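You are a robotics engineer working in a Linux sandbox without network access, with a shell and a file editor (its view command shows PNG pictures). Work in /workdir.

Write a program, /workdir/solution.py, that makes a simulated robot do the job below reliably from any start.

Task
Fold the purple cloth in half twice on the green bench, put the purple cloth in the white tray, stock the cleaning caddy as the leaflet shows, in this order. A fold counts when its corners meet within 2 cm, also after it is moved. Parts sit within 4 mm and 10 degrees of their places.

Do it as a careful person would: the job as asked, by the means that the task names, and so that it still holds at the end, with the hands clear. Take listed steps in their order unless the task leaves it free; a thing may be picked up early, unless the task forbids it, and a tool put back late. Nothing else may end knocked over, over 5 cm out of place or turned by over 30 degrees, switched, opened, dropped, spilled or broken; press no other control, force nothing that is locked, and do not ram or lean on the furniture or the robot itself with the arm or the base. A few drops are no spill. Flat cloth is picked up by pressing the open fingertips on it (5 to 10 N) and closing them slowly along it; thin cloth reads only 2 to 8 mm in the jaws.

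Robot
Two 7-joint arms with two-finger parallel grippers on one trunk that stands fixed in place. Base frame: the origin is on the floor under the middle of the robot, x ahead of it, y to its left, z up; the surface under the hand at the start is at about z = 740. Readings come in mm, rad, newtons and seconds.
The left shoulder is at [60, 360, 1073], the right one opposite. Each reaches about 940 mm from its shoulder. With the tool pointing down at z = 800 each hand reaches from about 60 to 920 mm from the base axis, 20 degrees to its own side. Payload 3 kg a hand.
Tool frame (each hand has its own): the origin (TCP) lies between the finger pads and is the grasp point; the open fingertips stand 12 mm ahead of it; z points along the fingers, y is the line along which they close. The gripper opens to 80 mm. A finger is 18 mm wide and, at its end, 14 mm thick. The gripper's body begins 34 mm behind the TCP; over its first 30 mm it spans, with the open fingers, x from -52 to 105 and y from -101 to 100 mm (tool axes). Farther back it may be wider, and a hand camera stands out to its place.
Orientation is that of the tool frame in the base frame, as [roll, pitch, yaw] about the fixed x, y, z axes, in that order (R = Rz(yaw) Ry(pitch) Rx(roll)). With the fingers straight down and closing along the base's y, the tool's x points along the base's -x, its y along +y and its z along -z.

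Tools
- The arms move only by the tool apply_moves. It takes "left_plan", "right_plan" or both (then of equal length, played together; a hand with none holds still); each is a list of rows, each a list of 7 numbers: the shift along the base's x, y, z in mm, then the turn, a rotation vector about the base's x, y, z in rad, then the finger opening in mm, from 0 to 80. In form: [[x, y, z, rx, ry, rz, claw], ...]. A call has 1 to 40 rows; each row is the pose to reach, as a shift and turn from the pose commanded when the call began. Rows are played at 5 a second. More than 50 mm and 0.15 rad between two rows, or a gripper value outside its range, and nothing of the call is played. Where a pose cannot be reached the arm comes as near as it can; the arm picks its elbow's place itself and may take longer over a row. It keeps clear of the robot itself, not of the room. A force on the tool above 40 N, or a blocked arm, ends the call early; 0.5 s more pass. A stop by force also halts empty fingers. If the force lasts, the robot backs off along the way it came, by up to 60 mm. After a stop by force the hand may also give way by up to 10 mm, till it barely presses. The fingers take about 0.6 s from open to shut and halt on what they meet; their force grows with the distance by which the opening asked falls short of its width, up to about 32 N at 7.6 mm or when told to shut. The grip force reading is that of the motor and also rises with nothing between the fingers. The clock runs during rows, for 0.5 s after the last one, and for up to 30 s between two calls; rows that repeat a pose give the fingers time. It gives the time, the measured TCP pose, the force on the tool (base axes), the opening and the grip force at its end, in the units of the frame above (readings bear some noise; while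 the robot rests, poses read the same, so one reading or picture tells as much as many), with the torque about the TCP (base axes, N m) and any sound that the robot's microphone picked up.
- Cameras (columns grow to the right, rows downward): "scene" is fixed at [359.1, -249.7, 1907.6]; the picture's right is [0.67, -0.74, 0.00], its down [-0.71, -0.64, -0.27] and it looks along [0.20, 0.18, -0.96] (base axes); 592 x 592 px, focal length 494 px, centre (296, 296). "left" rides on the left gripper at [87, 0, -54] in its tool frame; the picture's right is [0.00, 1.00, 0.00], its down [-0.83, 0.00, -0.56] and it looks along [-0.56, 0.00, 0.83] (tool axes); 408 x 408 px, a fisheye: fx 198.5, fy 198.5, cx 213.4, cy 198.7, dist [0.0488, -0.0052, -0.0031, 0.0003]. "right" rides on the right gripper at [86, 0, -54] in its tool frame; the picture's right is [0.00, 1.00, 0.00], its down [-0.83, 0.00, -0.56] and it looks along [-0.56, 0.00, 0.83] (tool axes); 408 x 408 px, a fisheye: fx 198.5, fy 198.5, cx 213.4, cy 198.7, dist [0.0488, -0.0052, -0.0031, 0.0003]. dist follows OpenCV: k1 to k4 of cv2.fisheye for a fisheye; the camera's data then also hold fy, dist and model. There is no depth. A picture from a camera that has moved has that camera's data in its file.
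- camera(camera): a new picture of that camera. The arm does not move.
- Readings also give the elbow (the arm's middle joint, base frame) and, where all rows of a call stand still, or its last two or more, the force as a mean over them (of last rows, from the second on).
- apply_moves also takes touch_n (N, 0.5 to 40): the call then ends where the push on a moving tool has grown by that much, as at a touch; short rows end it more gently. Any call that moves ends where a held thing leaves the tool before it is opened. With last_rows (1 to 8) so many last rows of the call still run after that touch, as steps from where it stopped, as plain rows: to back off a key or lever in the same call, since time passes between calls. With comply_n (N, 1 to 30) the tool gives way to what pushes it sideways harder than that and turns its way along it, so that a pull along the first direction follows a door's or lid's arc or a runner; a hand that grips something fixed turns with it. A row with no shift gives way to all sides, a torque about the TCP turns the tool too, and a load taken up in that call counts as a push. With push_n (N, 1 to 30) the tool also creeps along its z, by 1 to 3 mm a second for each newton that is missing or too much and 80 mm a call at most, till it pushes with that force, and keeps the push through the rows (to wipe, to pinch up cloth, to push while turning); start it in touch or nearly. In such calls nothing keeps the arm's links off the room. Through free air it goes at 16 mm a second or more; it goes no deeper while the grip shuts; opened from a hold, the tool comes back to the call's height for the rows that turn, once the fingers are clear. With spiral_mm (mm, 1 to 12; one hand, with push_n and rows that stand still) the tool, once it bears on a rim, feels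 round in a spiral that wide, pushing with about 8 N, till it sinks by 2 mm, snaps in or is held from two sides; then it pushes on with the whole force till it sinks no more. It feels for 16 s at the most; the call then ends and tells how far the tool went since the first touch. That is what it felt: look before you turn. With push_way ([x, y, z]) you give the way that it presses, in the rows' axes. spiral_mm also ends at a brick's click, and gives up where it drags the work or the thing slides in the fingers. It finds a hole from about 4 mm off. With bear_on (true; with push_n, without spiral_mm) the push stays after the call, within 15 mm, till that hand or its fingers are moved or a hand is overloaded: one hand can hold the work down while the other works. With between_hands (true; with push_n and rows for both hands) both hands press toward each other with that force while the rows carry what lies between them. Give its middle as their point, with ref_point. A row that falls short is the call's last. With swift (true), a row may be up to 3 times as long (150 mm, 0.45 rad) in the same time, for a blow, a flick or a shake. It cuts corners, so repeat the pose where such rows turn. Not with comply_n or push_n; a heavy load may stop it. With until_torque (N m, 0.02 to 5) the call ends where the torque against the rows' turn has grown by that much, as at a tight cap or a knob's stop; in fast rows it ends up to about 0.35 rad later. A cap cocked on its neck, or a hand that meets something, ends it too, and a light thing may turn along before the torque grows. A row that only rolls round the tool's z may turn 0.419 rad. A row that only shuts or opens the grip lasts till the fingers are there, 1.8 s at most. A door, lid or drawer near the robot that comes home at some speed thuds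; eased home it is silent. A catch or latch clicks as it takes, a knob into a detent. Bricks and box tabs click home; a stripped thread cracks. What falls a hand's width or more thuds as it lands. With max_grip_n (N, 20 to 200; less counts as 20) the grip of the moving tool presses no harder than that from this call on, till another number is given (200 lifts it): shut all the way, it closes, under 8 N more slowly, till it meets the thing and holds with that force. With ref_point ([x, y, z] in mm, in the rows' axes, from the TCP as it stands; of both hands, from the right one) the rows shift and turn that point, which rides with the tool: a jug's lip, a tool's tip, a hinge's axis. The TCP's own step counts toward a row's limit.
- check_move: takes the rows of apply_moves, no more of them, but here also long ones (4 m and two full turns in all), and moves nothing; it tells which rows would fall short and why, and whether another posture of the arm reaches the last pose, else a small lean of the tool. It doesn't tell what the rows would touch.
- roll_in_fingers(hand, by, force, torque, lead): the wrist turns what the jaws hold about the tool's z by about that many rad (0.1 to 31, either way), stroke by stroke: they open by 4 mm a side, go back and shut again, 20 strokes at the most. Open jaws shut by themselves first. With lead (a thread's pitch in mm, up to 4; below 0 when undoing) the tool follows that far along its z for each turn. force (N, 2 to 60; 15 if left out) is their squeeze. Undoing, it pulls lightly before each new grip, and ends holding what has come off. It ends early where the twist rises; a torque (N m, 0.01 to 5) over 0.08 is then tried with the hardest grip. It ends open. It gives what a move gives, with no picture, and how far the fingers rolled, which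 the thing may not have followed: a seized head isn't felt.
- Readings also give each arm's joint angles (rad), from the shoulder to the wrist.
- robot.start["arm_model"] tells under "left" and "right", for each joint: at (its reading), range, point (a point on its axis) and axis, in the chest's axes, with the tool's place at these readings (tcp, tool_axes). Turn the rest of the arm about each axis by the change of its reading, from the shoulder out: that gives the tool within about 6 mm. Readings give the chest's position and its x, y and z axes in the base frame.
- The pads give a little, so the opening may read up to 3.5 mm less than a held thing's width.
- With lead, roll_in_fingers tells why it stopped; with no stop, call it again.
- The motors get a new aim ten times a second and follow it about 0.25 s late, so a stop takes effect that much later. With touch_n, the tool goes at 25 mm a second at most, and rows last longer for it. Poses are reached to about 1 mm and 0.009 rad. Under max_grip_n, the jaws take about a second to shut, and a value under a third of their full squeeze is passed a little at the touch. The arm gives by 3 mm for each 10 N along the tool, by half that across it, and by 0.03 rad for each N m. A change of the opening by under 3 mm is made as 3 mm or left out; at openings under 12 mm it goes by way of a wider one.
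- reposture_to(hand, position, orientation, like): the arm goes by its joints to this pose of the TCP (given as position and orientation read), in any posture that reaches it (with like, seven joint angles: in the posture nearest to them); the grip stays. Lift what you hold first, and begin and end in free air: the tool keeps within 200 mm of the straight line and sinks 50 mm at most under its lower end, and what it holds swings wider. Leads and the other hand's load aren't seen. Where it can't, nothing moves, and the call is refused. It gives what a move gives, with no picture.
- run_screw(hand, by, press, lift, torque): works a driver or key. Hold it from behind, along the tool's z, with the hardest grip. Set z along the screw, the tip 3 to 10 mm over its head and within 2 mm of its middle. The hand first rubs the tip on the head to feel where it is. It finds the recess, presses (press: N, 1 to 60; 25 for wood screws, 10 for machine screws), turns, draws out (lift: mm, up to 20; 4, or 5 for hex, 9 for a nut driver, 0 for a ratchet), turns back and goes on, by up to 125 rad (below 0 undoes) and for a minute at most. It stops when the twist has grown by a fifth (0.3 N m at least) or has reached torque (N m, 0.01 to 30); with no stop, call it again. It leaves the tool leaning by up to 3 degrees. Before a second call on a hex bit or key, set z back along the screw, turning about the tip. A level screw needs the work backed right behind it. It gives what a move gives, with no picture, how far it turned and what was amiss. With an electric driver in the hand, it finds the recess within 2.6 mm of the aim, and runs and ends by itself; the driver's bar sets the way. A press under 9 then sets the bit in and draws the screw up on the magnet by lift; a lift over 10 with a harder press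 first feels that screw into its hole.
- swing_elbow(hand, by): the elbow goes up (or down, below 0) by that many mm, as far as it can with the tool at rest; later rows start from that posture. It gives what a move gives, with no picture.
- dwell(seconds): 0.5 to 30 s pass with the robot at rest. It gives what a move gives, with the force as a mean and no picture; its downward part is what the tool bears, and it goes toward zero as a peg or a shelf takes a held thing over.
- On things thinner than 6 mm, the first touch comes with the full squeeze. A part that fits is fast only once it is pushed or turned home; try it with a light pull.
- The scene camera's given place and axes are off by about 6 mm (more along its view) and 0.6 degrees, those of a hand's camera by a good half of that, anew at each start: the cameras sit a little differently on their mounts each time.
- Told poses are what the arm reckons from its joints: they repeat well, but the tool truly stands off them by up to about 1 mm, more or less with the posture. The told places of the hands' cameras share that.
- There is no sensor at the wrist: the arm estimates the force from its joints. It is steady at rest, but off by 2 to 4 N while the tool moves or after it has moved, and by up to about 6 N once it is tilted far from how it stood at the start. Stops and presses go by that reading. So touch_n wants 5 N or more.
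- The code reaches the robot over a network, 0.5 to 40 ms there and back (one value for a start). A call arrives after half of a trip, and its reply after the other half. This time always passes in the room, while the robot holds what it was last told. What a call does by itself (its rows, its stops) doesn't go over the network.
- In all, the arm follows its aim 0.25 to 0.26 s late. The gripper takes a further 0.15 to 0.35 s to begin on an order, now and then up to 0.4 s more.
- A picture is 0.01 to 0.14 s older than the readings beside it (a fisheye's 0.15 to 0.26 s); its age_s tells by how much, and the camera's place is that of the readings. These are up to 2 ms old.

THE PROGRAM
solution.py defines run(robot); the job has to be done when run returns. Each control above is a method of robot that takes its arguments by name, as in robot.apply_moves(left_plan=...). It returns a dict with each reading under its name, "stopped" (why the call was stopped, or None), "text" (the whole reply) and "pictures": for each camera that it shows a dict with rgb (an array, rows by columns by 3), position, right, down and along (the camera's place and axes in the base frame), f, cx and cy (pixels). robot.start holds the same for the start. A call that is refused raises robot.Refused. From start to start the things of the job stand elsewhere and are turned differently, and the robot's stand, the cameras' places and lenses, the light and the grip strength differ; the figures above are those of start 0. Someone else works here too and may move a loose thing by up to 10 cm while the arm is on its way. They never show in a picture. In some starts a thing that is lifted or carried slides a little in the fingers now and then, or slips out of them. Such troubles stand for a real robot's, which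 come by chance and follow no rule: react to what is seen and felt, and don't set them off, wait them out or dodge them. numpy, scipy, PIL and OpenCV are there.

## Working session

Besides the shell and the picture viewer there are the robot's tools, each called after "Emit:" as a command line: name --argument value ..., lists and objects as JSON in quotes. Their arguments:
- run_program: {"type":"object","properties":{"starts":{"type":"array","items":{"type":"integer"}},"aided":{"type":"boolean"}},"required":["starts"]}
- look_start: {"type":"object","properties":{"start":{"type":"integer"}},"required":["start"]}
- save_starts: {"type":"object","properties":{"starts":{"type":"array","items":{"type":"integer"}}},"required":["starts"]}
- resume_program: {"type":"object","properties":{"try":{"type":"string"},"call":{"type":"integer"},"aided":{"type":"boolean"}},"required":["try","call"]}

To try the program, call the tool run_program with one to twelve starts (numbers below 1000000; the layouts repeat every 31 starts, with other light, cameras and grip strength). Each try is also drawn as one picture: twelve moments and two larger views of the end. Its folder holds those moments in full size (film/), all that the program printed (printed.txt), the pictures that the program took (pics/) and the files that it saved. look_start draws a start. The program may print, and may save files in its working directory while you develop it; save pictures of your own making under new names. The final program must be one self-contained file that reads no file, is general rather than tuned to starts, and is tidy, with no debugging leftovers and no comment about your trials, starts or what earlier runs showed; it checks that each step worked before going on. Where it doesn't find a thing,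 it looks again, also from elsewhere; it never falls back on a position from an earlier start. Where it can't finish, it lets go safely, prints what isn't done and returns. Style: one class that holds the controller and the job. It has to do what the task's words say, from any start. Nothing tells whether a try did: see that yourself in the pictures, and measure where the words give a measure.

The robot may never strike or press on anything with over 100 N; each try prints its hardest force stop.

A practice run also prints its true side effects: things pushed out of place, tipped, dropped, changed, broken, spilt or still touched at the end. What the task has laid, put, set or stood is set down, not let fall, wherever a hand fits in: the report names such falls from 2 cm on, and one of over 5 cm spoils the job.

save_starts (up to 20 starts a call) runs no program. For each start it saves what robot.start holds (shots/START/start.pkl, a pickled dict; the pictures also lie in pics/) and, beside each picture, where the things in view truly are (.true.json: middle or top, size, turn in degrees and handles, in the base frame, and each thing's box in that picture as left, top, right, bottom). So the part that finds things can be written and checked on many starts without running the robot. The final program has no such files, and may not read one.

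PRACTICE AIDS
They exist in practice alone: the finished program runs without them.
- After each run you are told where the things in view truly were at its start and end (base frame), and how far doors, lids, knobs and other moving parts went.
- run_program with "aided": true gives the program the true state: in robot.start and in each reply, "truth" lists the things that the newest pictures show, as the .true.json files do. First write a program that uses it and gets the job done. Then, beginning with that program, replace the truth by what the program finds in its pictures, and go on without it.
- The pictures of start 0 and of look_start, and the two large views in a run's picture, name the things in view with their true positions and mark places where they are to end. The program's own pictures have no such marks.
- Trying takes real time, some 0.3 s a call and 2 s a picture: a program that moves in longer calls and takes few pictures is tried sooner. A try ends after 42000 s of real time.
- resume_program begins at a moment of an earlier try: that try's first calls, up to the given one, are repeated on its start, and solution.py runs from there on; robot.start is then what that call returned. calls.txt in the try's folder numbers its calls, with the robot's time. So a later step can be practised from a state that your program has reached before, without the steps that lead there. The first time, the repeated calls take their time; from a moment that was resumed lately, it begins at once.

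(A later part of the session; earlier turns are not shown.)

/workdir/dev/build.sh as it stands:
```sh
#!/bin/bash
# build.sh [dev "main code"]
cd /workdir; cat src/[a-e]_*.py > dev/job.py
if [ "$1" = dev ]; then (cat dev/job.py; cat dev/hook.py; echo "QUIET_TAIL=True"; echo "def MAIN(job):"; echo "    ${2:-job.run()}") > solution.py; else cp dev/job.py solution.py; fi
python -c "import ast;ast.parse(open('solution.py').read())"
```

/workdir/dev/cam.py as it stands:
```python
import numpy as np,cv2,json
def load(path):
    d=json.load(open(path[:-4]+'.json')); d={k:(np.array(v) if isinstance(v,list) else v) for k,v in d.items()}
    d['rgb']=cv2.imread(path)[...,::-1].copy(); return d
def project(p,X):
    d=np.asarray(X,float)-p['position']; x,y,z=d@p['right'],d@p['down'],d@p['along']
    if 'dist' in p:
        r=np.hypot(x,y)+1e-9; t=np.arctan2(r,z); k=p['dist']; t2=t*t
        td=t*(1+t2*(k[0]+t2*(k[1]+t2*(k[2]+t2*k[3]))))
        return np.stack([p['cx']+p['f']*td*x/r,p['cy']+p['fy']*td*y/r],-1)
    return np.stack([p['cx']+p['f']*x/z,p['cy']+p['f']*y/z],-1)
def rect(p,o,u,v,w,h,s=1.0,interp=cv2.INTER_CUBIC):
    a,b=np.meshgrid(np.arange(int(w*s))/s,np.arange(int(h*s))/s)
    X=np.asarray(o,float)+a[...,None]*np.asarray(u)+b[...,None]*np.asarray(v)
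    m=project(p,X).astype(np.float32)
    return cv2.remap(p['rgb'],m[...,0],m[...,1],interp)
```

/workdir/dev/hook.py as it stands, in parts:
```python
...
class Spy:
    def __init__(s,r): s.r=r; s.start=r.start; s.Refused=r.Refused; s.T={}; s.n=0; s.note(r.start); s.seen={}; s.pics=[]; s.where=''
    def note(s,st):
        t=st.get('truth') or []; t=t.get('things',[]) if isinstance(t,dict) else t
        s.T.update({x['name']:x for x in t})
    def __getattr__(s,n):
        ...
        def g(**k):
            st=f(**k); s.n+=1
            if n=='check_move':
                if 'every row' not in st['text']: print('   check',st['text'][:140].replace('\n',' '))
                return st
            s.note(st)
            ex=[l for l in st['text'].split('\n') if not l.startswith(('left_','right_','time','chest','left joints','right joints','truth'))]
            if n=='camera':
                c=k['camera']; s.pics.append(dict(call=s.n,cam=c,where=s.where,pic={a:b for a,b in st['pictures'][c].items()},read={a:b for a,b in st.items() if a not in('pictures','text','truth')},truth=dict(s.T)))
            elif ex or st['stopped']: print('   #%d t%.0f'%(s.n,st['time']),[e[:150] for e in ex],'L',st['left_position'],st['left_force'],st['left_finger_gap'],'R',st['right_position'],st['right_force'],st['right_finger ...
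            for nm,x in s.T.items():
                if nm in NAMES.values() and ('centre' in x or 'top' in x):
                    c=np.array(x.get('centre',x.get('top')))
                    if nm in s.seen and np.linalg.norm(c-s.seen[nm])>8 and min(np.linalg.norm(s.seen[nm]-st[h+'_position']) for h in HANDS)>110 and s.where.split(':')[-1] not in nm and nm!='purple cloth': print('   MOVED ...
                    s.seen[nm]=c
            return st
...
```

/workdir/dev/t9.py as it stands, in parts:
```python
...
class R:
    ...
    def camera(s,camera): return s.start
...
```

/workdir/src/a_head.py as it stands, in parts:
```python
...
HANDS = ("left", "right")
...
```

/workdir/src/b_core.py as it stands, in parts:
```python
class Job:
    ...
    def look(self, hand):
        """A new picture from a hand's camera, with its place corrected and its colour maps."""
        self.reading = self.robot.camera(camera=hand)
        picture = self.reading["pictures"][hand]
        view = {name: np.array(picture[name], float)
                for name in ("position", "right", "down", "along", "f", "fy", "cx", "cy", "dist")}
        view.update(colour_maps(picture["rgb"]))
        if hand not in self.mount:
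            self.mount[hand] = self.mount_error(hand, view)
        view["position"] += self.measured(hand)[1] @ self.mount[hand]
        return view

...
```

```bash
cd /workdir && cat dev/base0.py && for f in e18 e25 e26 e27; do echo "#### $f"; cat dev/$f.py; done; cat dev/show.py dev/truth.py dev/kin.py dev/t9.py
```

```text
import numpy as np, cv2, pickle, os, sys
from scipy.spatial.transform import Rotation as Rot
QUIET=True
DOWN = np.diag([-1.0, 1.0, -1.0])
def rz(a): return Rot.from_rotvec([0,0,a]).as_matrix()
def ry(a): return Rot.from_rotvec([0,a,0]).as_matrix()
def rx(a): return Rot.from_rotvec([a,0,0]).as_matrix()
def tool(yaw=0, pitch=0): return rz(np.radians(yaw)) @ ry(-np.radians(pitch)) @ DOWN
class B:
    def __init__(s, robot):
        s.r=robot; s.st=robot.start; s.cmd={}; s.gap={}; s.n=0; s.log=[]
        for h in ('left','right'):
            s.cmd[h]=s.pose(h); s.gap[h]=min(80.,s.st[h+'_finger_gap'])
    def pose(s,h): return np.array(s.st[h+'_position'],float), Rot.from_euler('xyz',s.st[h+'_orientation']).as_matrix()
    def rows(s,h,path):
        p0,R0=s.cmd[h]
        return [[*map(float,p-p0),*map(float,Rot.from_matrix(R@R0.T).as_rotvec()),float(g)] for p,R,g in path]
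    def play(s,paths,verbose=False,**kw):
        n=len(next(iter(paths.values())))
        for a in range(0,n,40):
            s.st=s.r.apply_moves(**{h+'_plan':s.rows(h,p[a:a+40]) for h,p in paths.items()},**kw)
            for h,p in paths.items():
                l=p[a:a+40][-1]; s.gap[h]=l[2]; m=s.pose(h)
                err=np.linalg.norm(m[0]-l[0])
                s.cmd[h]=m if (s.st['stopped'] or err>3 or 'push_n' in kw) else (np.array(l[0],float),l[1])
                if not QUIET: print('  t%.1f'%s.st['time'],h,'pos',s.st[h+'_position'],'err',np.round(m[0]-l[0],1),'F',s.st[h+'_force'],'gap',s.st[h+'_finger_gap'],s.st[h+'_grip_force'],s.st['stopped'] or '')
            extra=[l for l in s.st['text'].split('\n') if not l.startswith(('left_','right_','time','chest','left joints','right joints'))]
            if extra: print('     ',[e[:110] for e in extra])
            if verbose: print(s.st['text'])
            if s.st['stopped']: break
        return s.st
    def go(s,step=40,turn=0.12,hold=0,verbose=False,**kw):
        tg={h:kw.pop(h) for h in ('left','right') if h in kw}
        n=1; T={}
        for h,t in tg.items():
            p0,R0=s.cmd[h]; t=list(t)+[None]*3
            p=p0 if t[0] is None else np.array(t[0],float); R=R0 if t[1] is None else t[1]; g=s.gap[h] if t[2] is None else t[2]
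            rv=Rot.from_matrix(R@R0.T).as_rotvec(); T[h]=(p0,R0,p,rv,g)
            n=max(n,int(np.ceil(np.linalg.norm(p-p0)/step)),int(np.ceil(np.linalg.norm(rv)/turn)))
        ts=list(np.arange(1,n+1)/n)+[1]*hold
        return s.play({h:[(p0+(p-p0)*t,Rot.from_rotvec(rv*t).as_matrix()@R0,g) for t in ts] for h,(p0,R0,p,rv,g) in T.items()},verbose=verbose,**kw)
    def shot(s,c,name=None):
        r=s.r.camera(camera=c); s.log.append((name,c,r)); return r
    def check(s,h,p,R):
        return s.r.check_move(**{h+'_plan':s.rows(h,[(np.array(p,float),R,s.gap[h])])})
    def dump(s): pickle.dump(s.log,open('log.pkl','wb'))
    def truth(s,st=None): return {t['name']:t for t in (st or s.st).get('truth',{}).get('things',[])} if isinstance((st or s.st).get('truth'),dict) else {t['name']:t for t in (st or s.st).get('truth',[])}
    def corners(s,tag=''):
        c=np.array(s.truth()['purple cloth']['own_corners']); t=s.truth()['purple cloth']
        if tag is not None: print('CORNERS',tag,c.astype(int).tolist(),'top',t['top_z'],'open',t['lies_open'])
        return c
    def pinch(s,hands,g,force=7,n=8,verbose=False):
        s.play({h:[(s.cmd[h][0],s.cmd[h][1],g)]*4 for h in hands},push_n=force,verbose=verbose)
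        s.play({h:[(s.cmd[h][0],s.cmd[h][1],x) for x in list(np.linspace(g,0,n+1)[1:])+[0,0]] for h in hands},push_n=force,verbose=verbose)
def unit(v): v=np.asarray(v,float); return v/np.linalg.norm(v)
def at(p,z): return np.array([p[0],p[1],z],float)
def uv(phi):
    a=np.radians(phi); return np.array([np.cos(a),np.sin(a),0]),np.array([-np.sin(a),np.cos(a),0])
def bar(c,phi,w,g=0,tl=0,tr=0):
    u,v=uv(phi); c=np.asarray(c,float)
    return {'left':(c+v*w/2,tool(phi-90,tl),g),'right':(c-v*w/2,tool(phi+90,tr),g)}
def sweep(b,keys,w,step=15,turn=0.06,g=0,**kw):
    # keys: (x,y,z,phi,tl,tr)
    P={'left':[],'right':[]}
    keys=[np.array(k,float) for k in keys]
    for a,e in zip(keys,keys[1:]):
        n=int(np.ceil(max(np.linalg.norm(e[:3]-a[:3])/step,np.radians(np.abs(e[3:]-a[3:]).max())/turn,1)))
        for t in np.arange(1,n+1)/n:
            k=a+(e-a)*t
            for h,r in bar(k[:3],k[3],w,g,k[4],k[5]).items(): P[h].append(r)
    return b.play(P,**kw)
def pinch2(b,hands,g,force=7,n=12,pin=0.0,dirs=None):
    b.play({h:[(b.cmd[h][0],b.cmd[h][1],g)]*4 for h in hands},push_n=force)
    P={}
    for h in hands:
        p,R=b.cmd[h]; d=np.zeros(3) if dirs is None else dirs[h]
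        P[h]=[(p+d*pin*(g-x)/2+R[:,0]*0.3*(i%2),R,x) for i,x in enumerate(np.linspace(g,0,n+1)[1:])]
        P[h]+=[P[h][-1]]*2
    b.play(P,push_n=force)
def squeeze(b,G0,G1,force,step=6,settle=4,shift=None):
    if settle: b.play({h:[(b.cmd[h][0],b.cmd[h][1],G0[h])]*settle for h in G0},push_n=force)
    n=max(1,int((min(abs(G0[h]-G1[h]) for h in G0)-12)//step))
    P={}
    for h in G0:
        if G1[h]==0: gs=list(np.linspace(G0[h],12,n+1)[1:])+[0,0]
        else: gs=list(np.linspace(12,G1[h],n+1))+[G1[h]]
        d=np.zeros(3) if shift is None else shift[h]
        P[h]=[(b.cmd[h][0]+d*(x-G0[h])/(G1[h]-G0[h]),b.cmd[h][1],x) for x in gs]
    b.play(P,push_n=force)
def both(x): return {'left':x,'right':x}
def up(b,dz,hands=('left','right'),step=15): b.go(step=step,**{h:(b.cmd[h][0]+[0,0,dz],) for h in hands})
def face(h,th): return ry(-np.radians(th))@tool(-90 if h=='left' else 90)
def lean(R,ydir,tilt):
    y=unit([ydir[0],ydir[1],0])
    return Rot.from_rotvec(np.cross(y,[0,0,1])*np.radians(tilt)).as_matrix()@R
def plow(b,T,U,g=44,inner=22,tilt=2,F=8,steps=(34,24,14,0),z0=900,pics=False):
    # T: hand -> (edge point, R)
    P={h:(p+U*(inner-g/2),lean(R,U,tilt)) for h,(p,R) in T.items()}
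    b.go(**{h:(at(p,z0),R,g) for h,(p,R) in P.items()})
    b.go(**{h:(at(p,759),) for h,(p,R) in P.items()})
    b.play({h:[(b.cmd[h][0],b.cmd[h][1],g)]*5 for h in P},push_n=F)
    b.play({h:[(b.cmd[h][0],b.cmd[h][1],x) for x in steps] for h in P},push_n=F)
    b.play({h:[(b.cmd[h][0],b.cmd[h][1],0)]*3 for h in P})
    if pics:
        for h in P: b.shot(h)
def hand(h,phi,th=0,rho=0):
    # th: fingers point along +U ; rho: fingers point outward along the bar
    s=1 if h=='left' else -1
    return rz(np.radians(phi))@ry(-np.radians(th))@rx(s*np.radians(rho))@tool(-90*s)
def bar2(k,w,g=0):
    x,y,z,phi,thl,thr,rl,rr=k; u,v=uv(phi); c=np.array([x,y,z],float)
    return {'left':(c+v*w/2,hand('left',phi,thl,rl),g),'right':(c-v*w/2,hand('right',phi,thr,rr),g)}
def rows2(keys,w,step=15,turn=0.06,g=0):
    P={'left':[],'right':[]}
    keys=[np.array(k,float) for k in keys]
    for a,e in zip(keys,keys[1:]):
        n=int(np.ceil(max(np.linalg.norm(e[:3]-a[:3])/step,np.radians(np.abs(e[3:]-a[3:]).max())/turn,1)))
        for t in np.arange(1,n+1)/n:
            for h,r in bar2(a+(e-a)*t,w,g).items(): P[h].append(r)
    return P
def tips(P): return {h:(p-R[:,2]*12,R,g) for h,(p,R,g) in P.items()}
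def tpath(keys,w,step=15,turn=0.08,g=0):
    P=rows2(keys,w,step,turn,g)
    return {h:[(p-R[:,2]*12,R,g) for p,R,g in P[h]] for h in P}
def repost(b,h,t,like):
    b.st=b.r.reposture_to(hand=h,position=[float(x) for x in t[0]],orientation=[float(x) for x in Rot.from_matrix(t[1]).as_euler('xyz')],like=list(like))
    b.cmd[h]=(np.array(t[0],float),t[1]); print('repost',h,np.round(b.pose(h)[0]-t[0],1),np.round(b.st[h+'_joint angles'],2),b.st['stopped'])
def joints(b,t=''): print('Q',t,*[np.round(b.st[h+'_joint angles'],2).tolist() for h in ('left','right')])
def one(b,h,keys,g=0,step=15,turn=0.08,**kw):
    # keys: x,y,z,phi,th,rho of the fingertips
    return b.play({h:tpath([[x,y,z,p,t,t,r,r] for x,y,z,p,t,r in keys],0,step,turn,g)[h]},**kw)
#### e18
def run(robot):
    b=B(robot); XE=452
    NL,NR,FR,FL=b.corners()
    v=unit(NL-NR); yaw=np.degrees(np.arctan2(-v[0],v[1])); u,v=uv(yaw); W=np.linalg.norm(NL-NR)
    ins=OV+18; w=W-60; c=(NL+NR)/2+u*ins
    b.go(**bar2([*at(c,950),yaw,0,0,0,0],w,0)); b.go(**bar2([*at(c,759),yaw,0,0,0,0],w,0))
    b.play({h:[(b.cmd[h][0],b.cmd[h][1],0)]*4 for h in b.cmd},push_n=6)
    z=b.cmd['left'][0][2]; yc=NL[1]+25-W/2
    b.play(rows2([[*at(c,z),yaw,0,0,0,0],[XE+18,yc,z,0,0,0,0,0]],w,step=8),push_n=6); b.corners()
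    up(b,50); NL,NR,FR,FL=b.corners(); b.shot('left'); b.shot('right')
    w=W-2*SIDE; yc=(NL[1]+NR[1])/2; g=56
    b.play(tpath([[XE+18,yc,800,0,0,0,0,0],[XE-45,yc,790,0,TH,TH,0,0],[XE-40,yc,745,0,TH,TH,0,0]],w,30,0.12,g))
    b.go(step=20,**tips(bar2([XE-CL,yc,741,0,TH,TH,0,0],w,g))); b.shot('left')
    b.go(hold=2,**tips(bar2([XE-CL,yc,741,0,TH,TH,0,0],w,0))); b.corners(); b.shot('left')
    xm=XE-OV+W/2; ye=YE; H=1105
    K=[[XE-CL,yc,741,0,TH,TH,0,0],[XE,yc,800,0,TH*0.8,TH*0.8,0,0],[XE+40,yc,950,0,20,20,0,0],[xm-20,yc,H,0,0,0,0,0]]
    b.play(tpath(K,w,25,0.1)); b.corners()
    K=[K[-1],[xm,ye+15,H,90,-30,0,0,10]]
    b.play(tpath(K,w,25,0.07)); b.corners()
    K=[K[-1],[xm,ye,1070,90,-30,0,0,10],[xm,ye-50,1010,90,-30,-10,0,5],[xm,ye-185,890,90,-35,-20,0,0]]
    b.play(tpath(K,w,12)); NL,NR,FR,FL=b.corners(); b.shot('left'); b.shot('right')
    v=unit(at(FL-FR,0)); ph=np.degrees(np.arctan2(-v[0],v[1])); U,V=uv(ph); e=(FL+FR)/2
    K=[K[-1],[*at(e-U*115,840),ph,-30,-15,0,0],[*at(e-U*55,785),ph,-25,-10,0,0],[*at(e-U*(DEP+6),755),ph,-20,-5,0,0],[*at(e-U*DEP,750),ph,-20,-5,0,0]]
    b.play(tpath(K,w,10)); b.corners(); b.shot('left'); b.shot('right')
    b.go(hold=2,left=(b.cmd['left'][0]+[0,0,5],None,30),right=(b.cmd['right'][0]+[0,0,2],None,30)); b.corners()
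    up(b,60); b.corners(); b.shot('left'); b.shot('right')
#### e25
def run(robot):
    b=B(robot); XE=452; b.gap=both(30)
    a1,b1,b0,a0=b.corners()
    ye=(a0[1]+a1[1])/2; w=176-2*SIDE; yc=ye-88; g=56; rl,rr=-13,15
    b.go(left=(b.cmd['left'][0]+[0,30,60],),right=(b.cmd['right'][0]+[0,-30,80],))
    b.play(tpath([[610,-20,890,90,-20,-5,0,0],[540,-60,900,45,0,0,0,0],[500,yc,900,0,0,0,0,0]],300,30,0.12,g))
    T=tips(bar2([470,yc,900,0,0,0,rl-5,rr+5],w,g))
    repost(b,'left',T['left'],[-0.6,0.95,1.4,2.2,-1.15,0.9,-0.2]); repost(b,'right',T['right'],[0.6,0.1,0,2.5,-0.4,0.8,-0.7])
    K=[[470,yc,900,0,0,0,rl-5,rr+5],[440,yc,830,0,30,30,rl-5,rr+5],[430,yc,790,0,TH,TH,rl,rr],[430,yc,745,0,TH,TH,rl,rr],[XE-CL,yc,742,0,TH,TH,rl,rr]]
    b.play(tpath(K,w,20,0.1,g)); joints(b)
    b.go(hold=2,**tips(bar2(K[-1],w,0))); b.corners()
    K=[K[-1],[XE-10,yc,800,0,55,55,rl,rr],[430,yc,900,0,35,35,rl-3,rr+3],[XH,yc,1050,0,5,5,rl,rr],[XH,yc,1115,0,0,0,rl,rr]]
    b.play(tpath(K,w,20)); b.corners('hang')
    rl2,rr2=-18,10
    K=[K[-1],[XH,yc,1040,0,0,0,rl,rr],[460,yc,1040,0,0,0,rl,rr],[520,yc,1010,0,0,0,rl,rr],[600,yc,940,0,0,0,rl2,rr2],[XD,yc,ZD,0,0,0,rl2,rr2]]; b.play(tpath(K,w,12)); b.corners('drape')
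    for i in range(3):
        a1,b1,b0,a0=b.corners('look'); b.shot('left'); b.shot('right')
        e=(b0+b1)/2; ov=np.hypot(XE-e[0],741-e[2]); print('ov',ov)
        if ov<OV+3: break
        K=[K[-1],[K[-1][0]+(ov-OV)*0.8,*K[-1][1:]]]; b.play(tpath(K,w,8))
    K=[K[-1],[600,yc,880,0,0,0,rl,rr]]; b.play(tpath(K,w,12)); a1,b1,b0,a0=b.corners('back'); b.shot('left'); b.shot('right'); joints(b)
    e=(b0+b1)/2; ov=np.hypot(XE-e[0],741-e[2]); e=np.array([XE-ov,e[1]-88,0]); U=np.array([-1.,0,0]); ph=0
    K=[K[-1],[*at(e-U*110,850),ph,5,5,rl,rr],[*at(e-U*55,792),ph,15,15,rl,rr],[*at(e-U*(DEP+6),760),ph,18,18,rl,rr],[*at(e-U*DEP,754),ph,18,18,rl,rr]]
    b.play(tpath(K,w,10)); b.corners('laid'); b.shot('left'); b.shot('right'); joints(b)
    b.go(hold=2,left=(b.cmd['left'][0]+[0,0,5],None,30),right=(b.cmd['right'][0]+[0,0,5],None,30)); b.corners('open')
    up(b,60); b.corners('end'); b.shot('left'); b.shot('right')
#### e26
def run(robot):
    b=B(robot); XE=452; b.gap=both(30)
    a1,b1,b0,a0=b.corners()
    y=-17-OFF; g=64; r=R0
    b.go(left=([520,140,950],tool(-90)),right=([480,y,880],hand('right',0,10,25)))
    one(b,'right',[[480,y,870,0,10,25],[440,y,840,0,30,25],[425,y,800,0,60,r],[425,y,750,0,60,r],[445,y,743,0,60,r]],g)
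    b.shot('right'); joints(b)
    b.go(hold=2,right=(None,None,0)); b.corners(); print(b.st['right_finger_gap'],b.st['right_grip_force'])
    one(b,'right',[[445,y,743,0,60,r],[450,y,800,0,55,r],[480,y,900,0,30,22],[520,y,H,0,20,R1]]); b.corners(); b.shot('left'); b.shot('right')
    c=np.array([625,-454,744.]); ph=-19; U,V=uv(ph); c=c+V*(88-OFF)
    K=[[520,y,H,0,20,R1],[*at(c+U*145-V*SK,H),ph,20,R1],[*at(c+U*145-V*SK,Z0),ph,20,R1]]
    one(b,'right',K,step=25); b.corners(); b.shot('right')
    K=[K[-1],[*at(c+U*90-V*SK*.75,Z0-5),ph,20,R1],[*at(c+U*20-V*SK*.45,860),ph,20,R1]]
    one(b,'right',K,step=10); b.corners(); b.shot('right')
    K=[K[-1],[*at(c-U*40-V*SK*.2,800),ph,20,R1],[*at(c-U*70,775),ph,20,R1],[*at(c-U*86,757),ph,20,R1]]
    one(b,'right',K,step=10); b.corners(); b.shot('right')
    b.go(hold=2,right=(b.cmd['right'][0]+[0,0,3],None,20)); up(b,120,('right',)); b.corners(); b.shot('right'); joints(b)
#### e27
def run(robot):
    b=B(robot)
    b.go(left=([540,400,1000],tool(0,20)),right=([450,-250,1050],))
    b.go(left=([560,400,880],tool(0,50))); b.shot('left')
    b.go(left=([640,300,880],tool(0,50))); b.shot('left')
    b.go(left=([600,150,870],tool(0,50))); b.shot('left')
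    b.go(left=([600,150,980],tool(0,20)))
    b.go(left=([520,288,900],tool(0,0))); b.shot('left')
    b.go(left=([560,288,880],tool(0,-15))); b.shot('left')
    b.go(left=([550,150,1050],tool(0,0)))
    b.go(right=([550,-130,1080],tool(90,55))); b.shot('right')
    b.go(left=([550,150,1050],tool(-90,0))); b.shot('right')
    b.go(left=([550,150,1050],tool(90,0))); b.shot('right')
    b.go(left=([550,150,1050],tool(0,0),0),hold=2); b.shot('right')
import sys,glob; sys.path.insert(0,'/workdir/dev')
from cam import *; from mont import *
def show(run,pat='*',n=4,sc=1.0,out='view/a.png',sel=None):
    fs=[f for f in sorted(glob.glob(f'{run}/pics/{pat}.png')) if '/000_' not in f]
    if sel: fs=eval('fs['+sel+']')
    ims=[]
    for f in fs:
        im=load(f)['rgb']
        if 'scene' not in f: im=im[::-1,::-1]
        ims.append(cv2.resize(im,(int(408*sc),)*2,interpolation=cv2.INTER_CUBIC))
    save(out,mont(ims,n,[f.split('/')[-1][:-4] for f in fs]))
if __name__=='__main__':
    a=sys.argv[1:]+[None]*5
    show(a[0],a[1] or '*',int(a[2] or 4),float(a[3] or 1),sel=a[4])
import json,pickle,numpy as np
def truth(s):
    T={}
    for c in ['scene','left','right']:
        for t in json.load(open(f'/workdir/shots/{s}/pics/000_{c}.true.json'))['things']:
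            T[t['name']]=t
    return T
def start(s): return pickle.load(open(f'/workdir/shots/{s}/start.pkl','rb'))
import sys; sys.path.insert(0,'/workdir/dev')
import numpy as np
from scipy.spatial.transform import Rotation as Rot
from scipy.optimize import least_squares
from truth import start
class Arm:
    def __init__(s,st,h):
        m=st['arm_model'][h]; s.at=np.array(m['at']); s.range=np.array(m['range']); s.pt=np.array(m['point']); s.ax=np.array(m['axis'])
        s.tcp=np.array(m['tcp']); s.R=np.array(m['tool_axes']).T; s.o=np.array(st['chest position']); s.C=np.array(st['chest axes']).T
    def fk(s,q):
        R=s.C.copy(); t=s.o.copy(); P=[]
        for p,a,d in zip(s.pt,s.ax,q-s.at):
            P.append(R@p+t); Q=Rot.from_rotvec(a/np.linalg.norm(a)*d).as_matrix(); t=t+R@(p-Q@p); R=R@Q
        return R@s.tcp+t,R@s.R,np.array(P)
    def ik(s,p,R,q0,w=0.02):
        def f(q):
            a,B,_=s.fk(q); return np.r_[(a-p)/100,Rot.from_matrix(B@R.T).as_rotvec()*2,w*(q-q0)]
        r=least_squares(f,np.clip(q0,s.range[:,0]+.03,s.range[:,1]-.03),bounds=(s.range[:,0]+.02,s.range[:,1]-.02))
        return r.x,np.linalg.norm(r.fun[:6])*100
if __name__=='__main__':
    np.set_printoptions(precision=2,suppress=True,linewidth=150)
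    st=start(0)
    for h in ('left','right'):
        a=Arm(st,h); print(h); print(np.c_[a.at,a.range,a.pt,a.ax]); print(a.fk(a.at)[:2])
    for i in range(0,31,4):
        s=start(i); print(i,s['chest position'],np.array(s['chest axes'])[0],s['left_position'],s['right_position'],s['right_orientation'])
def chain(s,q):
    R=s.C.copy(); t=s.o.copy(); P=[];A=[]
    for p,a,d in zip(s.pt,s.ax,q-s.at):
        a=a/np.linalg.norm(a); P.append(R@p+t); A.append(R@a); Q=Rot.from_rotvec(a*d).as_matrix(); t=t+R@(p-Q@p); R=R@Q
    return R@s.tcp+t,R@s.R,np.array(P),np.array(A)
def track(s,q,path):
    Q=[]
    for p,R,*_ in path:
        for it in range(6):
            a,B,P,A=chain(s,q); e=np.r_[(p-a)/1000,Rot.from_matrix(R@B.T).as_rotvec()*0.3]
            J=np.r_[np.cross(A,(a-P)/1000).T,A.T*0.3]
            q=q+J.T@np.linalg.solve(J@J.T+1e-5*np.eye(6),e)
            if np.linalg.norm(e)<1e-3: break
        Q.append(q)
    return np.array(Q)
import sys,time; sys.path.insert(0,'/workdir/dev')
from job import *; from truth import *
import base0
np.set_printoptions(precision=1,suppress=True,linewidth=170)
for h in HANDS: print(np.abs(tool_pose(h,[0,0,0,20,30,15])[1]-base0.hand(h,20,30,15)).max())
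NAMES={'mister':'teal mister','cap':'white mister cap','blower':'red dust blower','brush':'yellow lens brush','swab tube':'blue swab tube','squeegee':'orange squeegee'}
class R:
    def __init__(s,st): s.start=st
    def camera(s,camera): return s.start
for s in (0,2,3,7,8,12,13,15,16,17,20):
    j=Job(R(start(s))); j.edge=452; j.back=897; T=truth(s); t0=time.time(); v=j.look('left'); j.caddy=j.find_caddy([v])
    o=f"{s} caddy {j.caddy[:2]-T['cleaning caddy']['centre'][:2]} {j.caddy[3]:.1f}"
    for n in PARTS:
        p,f=j.find_part(n,[v]); o+=f" | {n[:3]} {p[:2]-T[NAMES[n]]['centre'][:2]} {f:.2f}"
    print(o,round(p[3]-T[NAMES[n]]['yaw']-90,1),round(time.time()-t0,1))
```

View /workdir/start0/pics/000_scene.png

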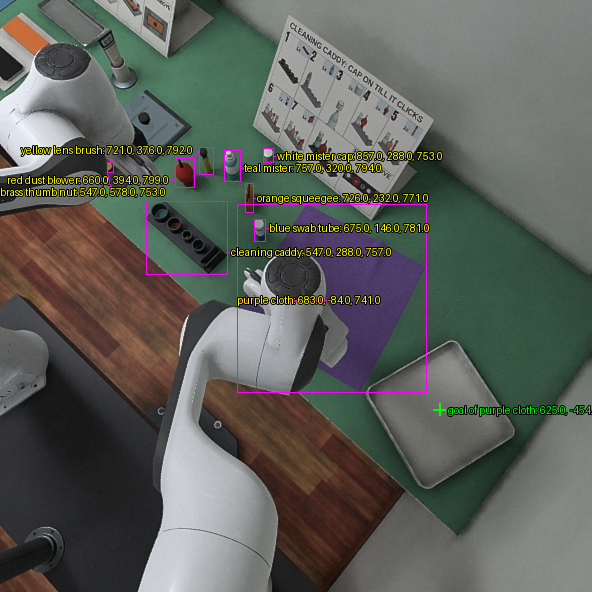

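```bash
cd /workdir && python - <<'E'
import re
p='src/b_core.py'; s=open(p).read()
s=s.replace('''        self.reading = self.robot.camera(camera=hand)
        picture = self.reading["pictures"][hand]
''','''        picture = self.robot.camera(camera=hand)["pictures"][hand]
''')
open(p,'w').write(s)
p='dev/hook.py'; s=open(p).read()
s=s.replace("s.pics=[]; s.where=''","s.pics=[]; s.where=''; s.last=r.start")
s=s.replace("            s.note(st)\n            ex=","            s.note(st)\n            if n!='camera': s.last=st\n            ex=")
s=s.replace("read={a:b for a,b in st.items() if a not in('pictures','text','truth')}","read={a:b for a,b in s.last.items() if a not in('pictures','text','truth','arm_model')}")
s=s.replace("st[h+'_position']) for h in HANDS)>110","s.last[h+'_position']) for h in HANDS)>110")
open(p,'w').write(s)
E
bash dev/build.sh dev
```

```text
(no output)
```

Emit:
run_program --starts '[0]' --aided true

```text
start 0: the program ran to its end; ended at 160 s after 113 calls; force stops 0; side effects: sc brush on the floor; picture: runs/035_start0/film.png
truly, at the start (base frame, mm): purple cloth middle [683.0, -84.0, 741.0], its own corners [[472.0, 55.0, 741.0], [542.0, -293.0, 741.0], [891.0, -219.0, 741.0], [823.0, 120.0, 741.0]], 100% lying open; green bench top [797.0, 283.0, 740.0], turned -90.0 degrees; tray top [625.0, -454.0, 744.0], turned -109.0 degrees; teal mister middle [757.0, 320.0, 794.0], turned -142.0 degrees; red dust blower middle [660.0, 394.0, 799.0], turned 12.0 degrees; yellow lens brush middle [721.0, 376.0, 792.0], turned -72.0 degrees; blue swab tube middle [675.0, 146.0, 781.0], turned 41.0 degrees; orange squeegee middle [726.0, 232.0, 771.0], turned -53.0 degrees; white mister cap middle [857.0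, 288.0, 753.0], turned 81.0 degrees; cleaning caddy middle [547.0, 288.0, 757.0], turned -90.0 degrees; brass thumb nut middle [599.0, 538.0, 753.0], turned -90.0 degrees; brass thumb nut middle [547.0, 578.0, 753.0], turned -90.0 degrees
truly, at the end (base frame, mm): purple cloth middle [683.0, -84.0, 741.0], its own corners [[472.0, 55.0, 741.0], [542.0, -293.0, 741.0], [891.0, -219.0, 741.0], [823.0, 120.0, 741.0]], 100% lying open; green bench top [797.0, 283.0, 740.0], turned -90.0 degrees; tray top [625.0, -454.0, 744.0], turned -109.0 degrees; teal mister middle [548.0, 375.0, 802.0], turned -128.0 degrees; red dust blower middle [547.0, 322.0, 807.0], turned 20.0 degrees; yellow lens brush middle [311.0, 75.0, 9.0], turned 172.0 degrees; blue swab tube middle [547.0, 236.0, 789.0], turned 40.0 degrees; orange squeegee middle [650.0, 179.0, 766.0], turned -59.0 degrees; white mister cap middle [548.0, 375.0, 849.0], turned 77.0 degrees; cleaning caddy middle [547.0, 288.0, 757.0], turned -90.0 degrees; leaflet middle [994.0, 174.0, 873.0], turned -90.0 degrees; white tray middle [625.0, -454.0, 755.0], turned -109.0 degrees; clear press plate middle [707.0, 598.0, 770.0], turned -90.0 degrees; clamp rest middle [652.0, 598.0, 746.0], turned -90.0 degrees
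 hand): the force on the tool changed by as much as was asked; the commanded pose now lies on the row's line, as far along as th"] L [547.2, 238.4, 814.6] [0.0, -0.1, 0.7] 23.8 R [449.9, -299.5, 1062.1] [0.5, -1.5, -0.1] 80.0
#103 t144 find_part swab tube [[546.6 236.  746.   -0.3] 0.3] | true ([547.0, 236.0], 748.0, 40.0, 0) jaws 37.1 80.0
#103 t144 put swab tube 0.3 | true ([547.0, 236.0], 748.0, 40.0, 0) jaws 37.1 80.0
#104 t144 plan_grip squeegee [[724.7 232.4 774.   36.4   0.    0. ] [546.4 196.6 780.  179.7   0.    0. ]] | true ([726.0, 232.0], 740.0, -53.0, 0) jaws 37.1 80.0
#108 t153 find_part squeegee [[726.  231.4 740.   37.5] 1.0] | true ([726.0, 232.0], 740.0, -53.0, 0) jaws 69.4 80.0
#112 t159 take squeegee [546.4 196.6 780.  179.7   0.    0. ] | true ([725.0, 232.0], 740.0, -53.0, 0) jaws 51.5 80.0
   #113 t160 ['stopped in row 5 (left hand): the held thing left the tool; the commanded pose is now the measured one'] L [726.4, 231.2, 902.5] [0.0, -2.1, -0.7] 34.7 R [450.0, -299.5, 1062.0] [0.3, -1.2, 0.4] 80.0
Traceback (most recent call last):
  File "solution.py", line 602, in run
    try: MAIN(job)
         ~~~~^^^^^
  File "solution.py", line 609, in MAIN
    job.run()
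    ~~~~~~~^^
  File "solution.py", line 540, in run
    self.stock_caddy()
    ~~~~~~~~~~~~~~~~^^
  File "solution.py", line 533, in stock_caddy
    self.put(name, put)
    ~~~~~~~~^^^^^^^^^^^
  File "solution.py", line 591, in g
    try: r=f(self,*a,**k)
           ~^^^^^^^^^^^^^
  File "solution.py", line 508, in put
    self.move({"left": self.route(self.key["left"], put, self.key["left"][2] + 135)}, stride=30, hold=0)
    ~~~~~~~~~^^^^^^^^^^^^^^^^^^^^^^^^^^^^^^^^^^^^^^^^^^^^^^^^^^^^^^^^^^^^^^^^^^^^^^^^^^^^^^^^^^^^^^^^^^^
  File "solution.py", line 277, in move
    raise RuntimeError(f"a move ended early: {trouble}")
RuntimeError: a move ended early: stopped in row 5 (left hand): the held thing left the tool; the commanded pose is now the measured one
END t160 real 108 {'mister': ([548.0, 375.0], 748.0, -128.0, 0), 'cap': ([548.0, 375.0], 836.0, 77.0, 0), 'blower': ([547.0, 322.0], 748.0, 20.0, 0), 'brush': ([311.0, 75.0], -6.0, 172.0, 89), 'swab tube': ([547.0, 236.0], 748.0, 40.0, 0), 'squeegee': ([650.0, 179.0], 740.0, -59.0, 90), 'caddy': ([547.0, 288.0], 740.0, -90.0, 0), 'cloth': ([[472, 55, 741], [542, -293, 741], [891, -219, 741], [823, 120, 741]], 750.0, 1.0), 'tray': ([625.0, -454.0, 744.0], -109.0)}
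```

```bash
cd /workdir && grep -v '^$' runs/035_start0/printed.txt | cut -c1-330 | head -70
```

```text
#2 t2 mount_error  [ 2.  -1.7 -1.3] | true  jaws 80.0 80.0
#4 t4 mount_error  [-1.6 -0.8 -1.7] | true  jaws 80.0 80.0
#8 t8 find_caddy  [546.5 288.5 740.   -0.3] | true ([547.0, 288.0], 740.0, -90.0, 0) jaws 80.0 80.0
#8 t8 find_part mister [[755.4 319.8 740.    0. ] 0.93] | true ([757.0, 320.0], 740.0, -142.0, 0) jaws 80.0 80.0
#8 t8 find_part cap [[853.2 287.1 740.    0. ] 0.66] | true ([857.0, 288.0], 740.0, 81.0, 0) jaws 80.0 80.0
#8 t8 find_part blower [[659.7 393.9 740.    0. ] 0.93] | true ([660.0, 394.0], 740.0, 12.0, 0) jaws 80.0 80.0
#8 t8 find_part brush [[720.4 375.1 740.    0. ] 0.83] | true ([721.0, 376.0], 740.0, -72.0, 0) jaws 80.0 80.0
#8 t8 find_part swab tube [[673.1 146.3 740.    0. ] 0.92] | true ([675.0, 146.0], 740.0, 41.0, 0) jaws 80.0 80.0
#8 t8 find_part squeegee [[724.7 232.4 740.   36.4] 0.97] | true ([726.0, 232.0], 740.0, -53.0, 0) jaws 80.0 80.0
#9 t8 plan_grip mister [[755.4 319.8 805.   75.    0.    0. ] [546.9 374.8 811.   90.    0.    0. ]] | true ([757.0, 320.0], 740.0, -142.0, 0) jaws 80.0 80.0
#13 t18 find_part mister [[755.1 320.7 740.    0. ] 0.97] | true ([757.0, 320.0], 740.0, -142.0, 0) jaws 51.1 80.0
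#19 t26 take mister [546.9 374.8 811.   90.    0.    0. ] | true ([757.0, 321.0], 740.0, -141.0, 0) jaws 32.8 80.0
   #25 t36 ["stopped in row 7 (left hand): the force on the tool changed by as much as was asked; the commanded pose now lies on the row's line, as far along as th"] L [546.8, 374.3, 824.8] [-1.4, -0.5, 1.1] 32.8 R [449.9, -299.5, 1062.0] [1.3, -0.3, 0.1] 80.0
#28 t38 find_part mister [[549.1 374.3 746.   -0.5] 0.81] | true ([548.0, 374.0], 748.0, -126.0, 0) jaws 46.8 80.0
#28 t38 put mister 0.81 | true ([548.0, 374.0], 748.0, -126.0, 0) jaws 46.8 80.0
#29 t38 plan_grip cap [[853.2 287.1 745.   90.    0.    0. ] [547.2 374.4 839.   90.    0.    0. ]] | true ([857.0, 288.0], 740.0, 81.0, 0) jaws 46.8 80.0
#33 t46 find_part cap [[854.6 288.1 740.    0. ] 0.92] | true ([857.0, 288.0], 740.0, 81.0, 0) jaws 44.1 80.0
#38 t53 take cap [547.2 374.4 839.   90.    0.    0. ] | true ([857.0, 288.0], 740.0, 81.0, 0) jaws 25.4 80.0
   #43 t61 ["stopped in row 5 (left hand): the force on the tool changed by as much as was asked; the commanded pose now lies on the row's line, as far along as th"] L [548.9, 374.2, 860.2] [1.5, -1.7, -0.6] 25.4 R [449.9, -299.4, 1062.1] [0.8, -0.7, 0.8] 80.0
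   #44 t63 ['heard: snap'] L [551.0, 374.0, 840.4] [-3.4, -2.0, 19.3] 25.0 R [449.6, -299.7, 1062.1] [1.0, -0.9, 0.7] 80.0
#47 t67 find_part cap [[547.8 374.3 834.   -0.3] 0.76] | true ([548.0, 374.0], 836.0, 77.0, 0) jaws 39.8 80.0
#47 t67 put cap 0.76 | true ([548.0, 374.0], 836.0, 77.0, 0) jaws 39.8 80.0
#48 t67 plan_grip blower [[659.7 393.9 825.  135.    0.    0. ] [547.  321.4 831.  142.5   0.    0. ]] | true ([660.0, 394.0], 740.0, 12.0, 0) jaws 39.8 80.0
#52 t74 find_part blower [[660.  393.7 740.    0. ] 0.95] | true ([660.0, 394.0], 740.0, 12.0, 0) jaws 26.9 80.0
#58 t82 take blower [547.  321.4 831.  142.5   0.    0. ] | true ([660.0, 394.0], 740.0, 12.0, 0) jaws 6.6 80.0
#66 t93 find_part blower [[548.1 323.1 746.   -0.2] 0.95] | true ([547.0, 322.0], 748.0, 20.0, 0) jaws 23.0 80.0
#66 t93 put blower 0.95 | true ([547.0, 322.0], 748.0, 20.0, 0) jaws 23.0 80.0
#67 t93 plan_grip brush [[722.1 379.2 800.9 157.5   0.  -22. ] [546.6 280.4 806.9 180.    0.  -22. ]] | true ([721.0, 376.0], 740.0, -72.0, 0) jaws 23.0 80.0
#71 t101 find_part brush [[720.1 374.1 740.    0. ] 1.0] | true ([721.0, 376.0], 740.0, -72.0, 0) jaws 32.8 80.0
#75 t107 take brush [546.6 280.4 806.9 180.    0.  -22. ] | true ([721.0, 376.0], 740.0, -72.0, 0) jaws 14.4 80.0
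   #80 t115 ["stopped in row 2 (left hand): the force on the tool changed by as much as was asked; the commanded pose now lies on the row's line, as far along as th"] L [547.4, 279.4, 845.8] [0.5, -1.1, -1.1] 14.4 R [450.0, -299.2, 1062.1] [0.3, -0.6, -0.4] 80.0
#83 t117 find_part brush [[542.5 273.2 746.   -0.2] 0.0] | true ([350.0, 237.0], 16.0, -149.0, 156) jaws 28.5 80.0
#83 t117 put brush 0.0 | true ([350.0, 237.0], 16.0, -149.0, 156) jaws 28.5 80.0
#84 t117 plan_grip swab tube [[673.1 150.8 794.9 180.    0.  -22. ] [546.5 243.8 800.9 180.    0.  -22. ]] | true ([675.0, 146.0], 740.0, 41.0, 0) jaws 28.5 80.0
   MOVED #85 yellow lens brush [350. 237.  68.] -> [311.  75.   9.] 89
#88 t125 find_part swab tube [[673.9 144.2 740.    0. ] 0.99] | true ([675.0, 146.0], 740.0, 41.0, 0) jaws 41.0 80.0
#94 t132 take swab tube [546.5 243.8 800.9 180.    0.  -22. ] | true ([674.0, 146.0], 740.0, 41.0, 0) jaws 23.8 80.0
   #100 t141 ["stopped in row 7 (left hand): the force on the tool changed by as much as was asked; the commanded pose now lies on the row's line, as far along as th"] L [547.2, 238.4, 814.6] [0.0, -0.1, 0.7] 23.8 R [449.9, -299.5, 1062.1] [0.5, -1.5, -0.1] 80.0
#103 t144 find_part swab tube [[546.6 236.  746.   -0.3] 0.3] | true ([547.0, 236.0], 748.0, 40.0, 0) jaws 37.1 80.0
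#103 t144 put swab tube 0.3 | true ([547.0, 236.0], 748.0, 40.0, 0) jaws 37.1 80.0
#104 t144 plan_grip squeegee [[724.7 232.4 774.   36.4   0.    0. ] [546.4 196.6 780.  179.7   0.    0. ]] | true ([726.0, 232.0], 740.0, -53.0, 0) jaws 37.1 80.0
#108 t153 find_part squeegee [[726.  231.4 740.   37.5] 1.0] | true ([726.0, 232.0], 740.0, -53.0, 0) jaws 69.4 80.0
#112 t159 take squeegee [546.4 196.6 780.  179.7   0.    0. ] | true ([725.0, 232.0], 740.0, -53.0, 0) jaws 51.5 80.0
   #113 t160 ['stopped in row 5 (left hand): the held thing left the tool; the commanded pose is now the measured one'] L [726.4, 231.2, 902.5] [0.0, -2.1, -0.7] 34.7 R [450.0, -299.5, 1062.0] [0.3, -1.2, 0.4] 80.0
Traceback (most recent call last):
  File "solution.py", line 602, in run
    try: MAIN(job)
         ~~~~^^^^^
  File "solution.py", line 609, in MAIN
    job.run()
    ~~~~~~~^^
  File "solution.py", line 540, in run
    self.stock_caddy()
    ~~~~~~~~~~~~~~~~^^
  File "solution.py", line 533, in stock_caddy
    self.put(name, put)
    ~~~~~~~~^^^^^^^^^^^
  File "solution.py", line 591, in g
    try: r=f(self,*a,**k)
           ~^^^^^^^^^^^^^
  File "solution.py", line 508, in put
    self.move({"left": self.route(self.key["left"], put, self.key["left"][2] + 135)}, stride=30, hold=0)
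    ~~~~~~~~~^^^^^^^^^^^^^^^^^^^^^^^^^^^^^^^^^^^^^^^^^^^^^^^^^^^^^^^^^^^^^^^^^^^^^^^^^^^^^^^^^^^^^^^^^^^
  File "solution.py", line 277, in move
    raise RuntimeError(f"a move ended early: {trouble}")
RuntimeError: a move ended early: stopped in row 5 (left hand): the held thing left the tool; the commanded pose is now the measured one
END t160 real 108 {'mister': ([548.0, 375.0], 748.0, -128.0, 0), 'cap': ([548.0, 375.0], 836.0, 77.0, 0), 'blower': ([547.0, 322.0], 748.0, 20.0, 0), 'brush': ([311.0, 75.0], -6.0, 172.0, 89), 'swab tube': ([547.0, 236.0], 748.0, 40.0, 0), 'squeegee': ([650.0, 179.0], 740.0, -59.0, 90), 'caddy': ([547.0, 288.0], 740.0, -90.0, 0)
```

View /workdir/runs/035_start0/film.png

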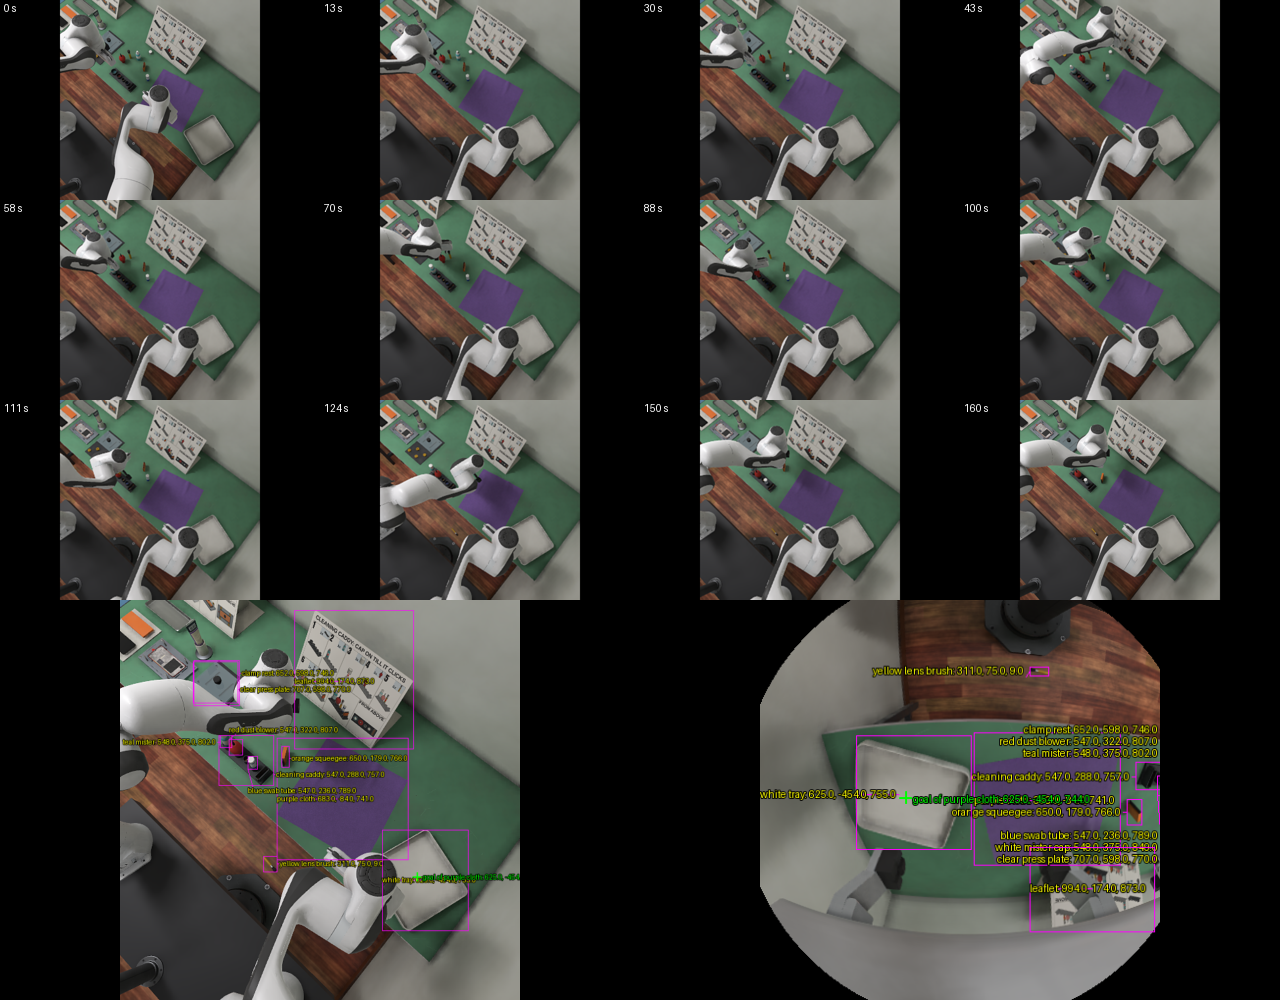

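```bash
cd /workdir && ls runs/035_start0/pics | grep png | tr '\n' ' '; python dev/show.py runs/035_start0 '*left*' 4 0.9 '3:'; sed -n 105,120p runs/035_start0/calls.txt | cut -c1-250
```

```text
000_left.png 000_right.png 000_scene.png 002_right.png 004_left.png 007_left.png 009_left.png 015_left.png 027_left.png 034_left.png 040_left.png 050_left.png 057_left.png 063_left.png 074_left.png 080_left.png 087_left.png 096_left.png 102_left.png 108_left.png 118_left.png 125_left.png 131_left.png 105 150.2 s apply_moves
106 151.8 s apply_moves
107 153.1 s apply_moves
108 153.1 s camera
109 154.0 s apply_moves
110 156.2 s apply_moves
111 157.1 s apply_moves
112 159.0 s apply_moves
113 160.4 s apply_moves
```

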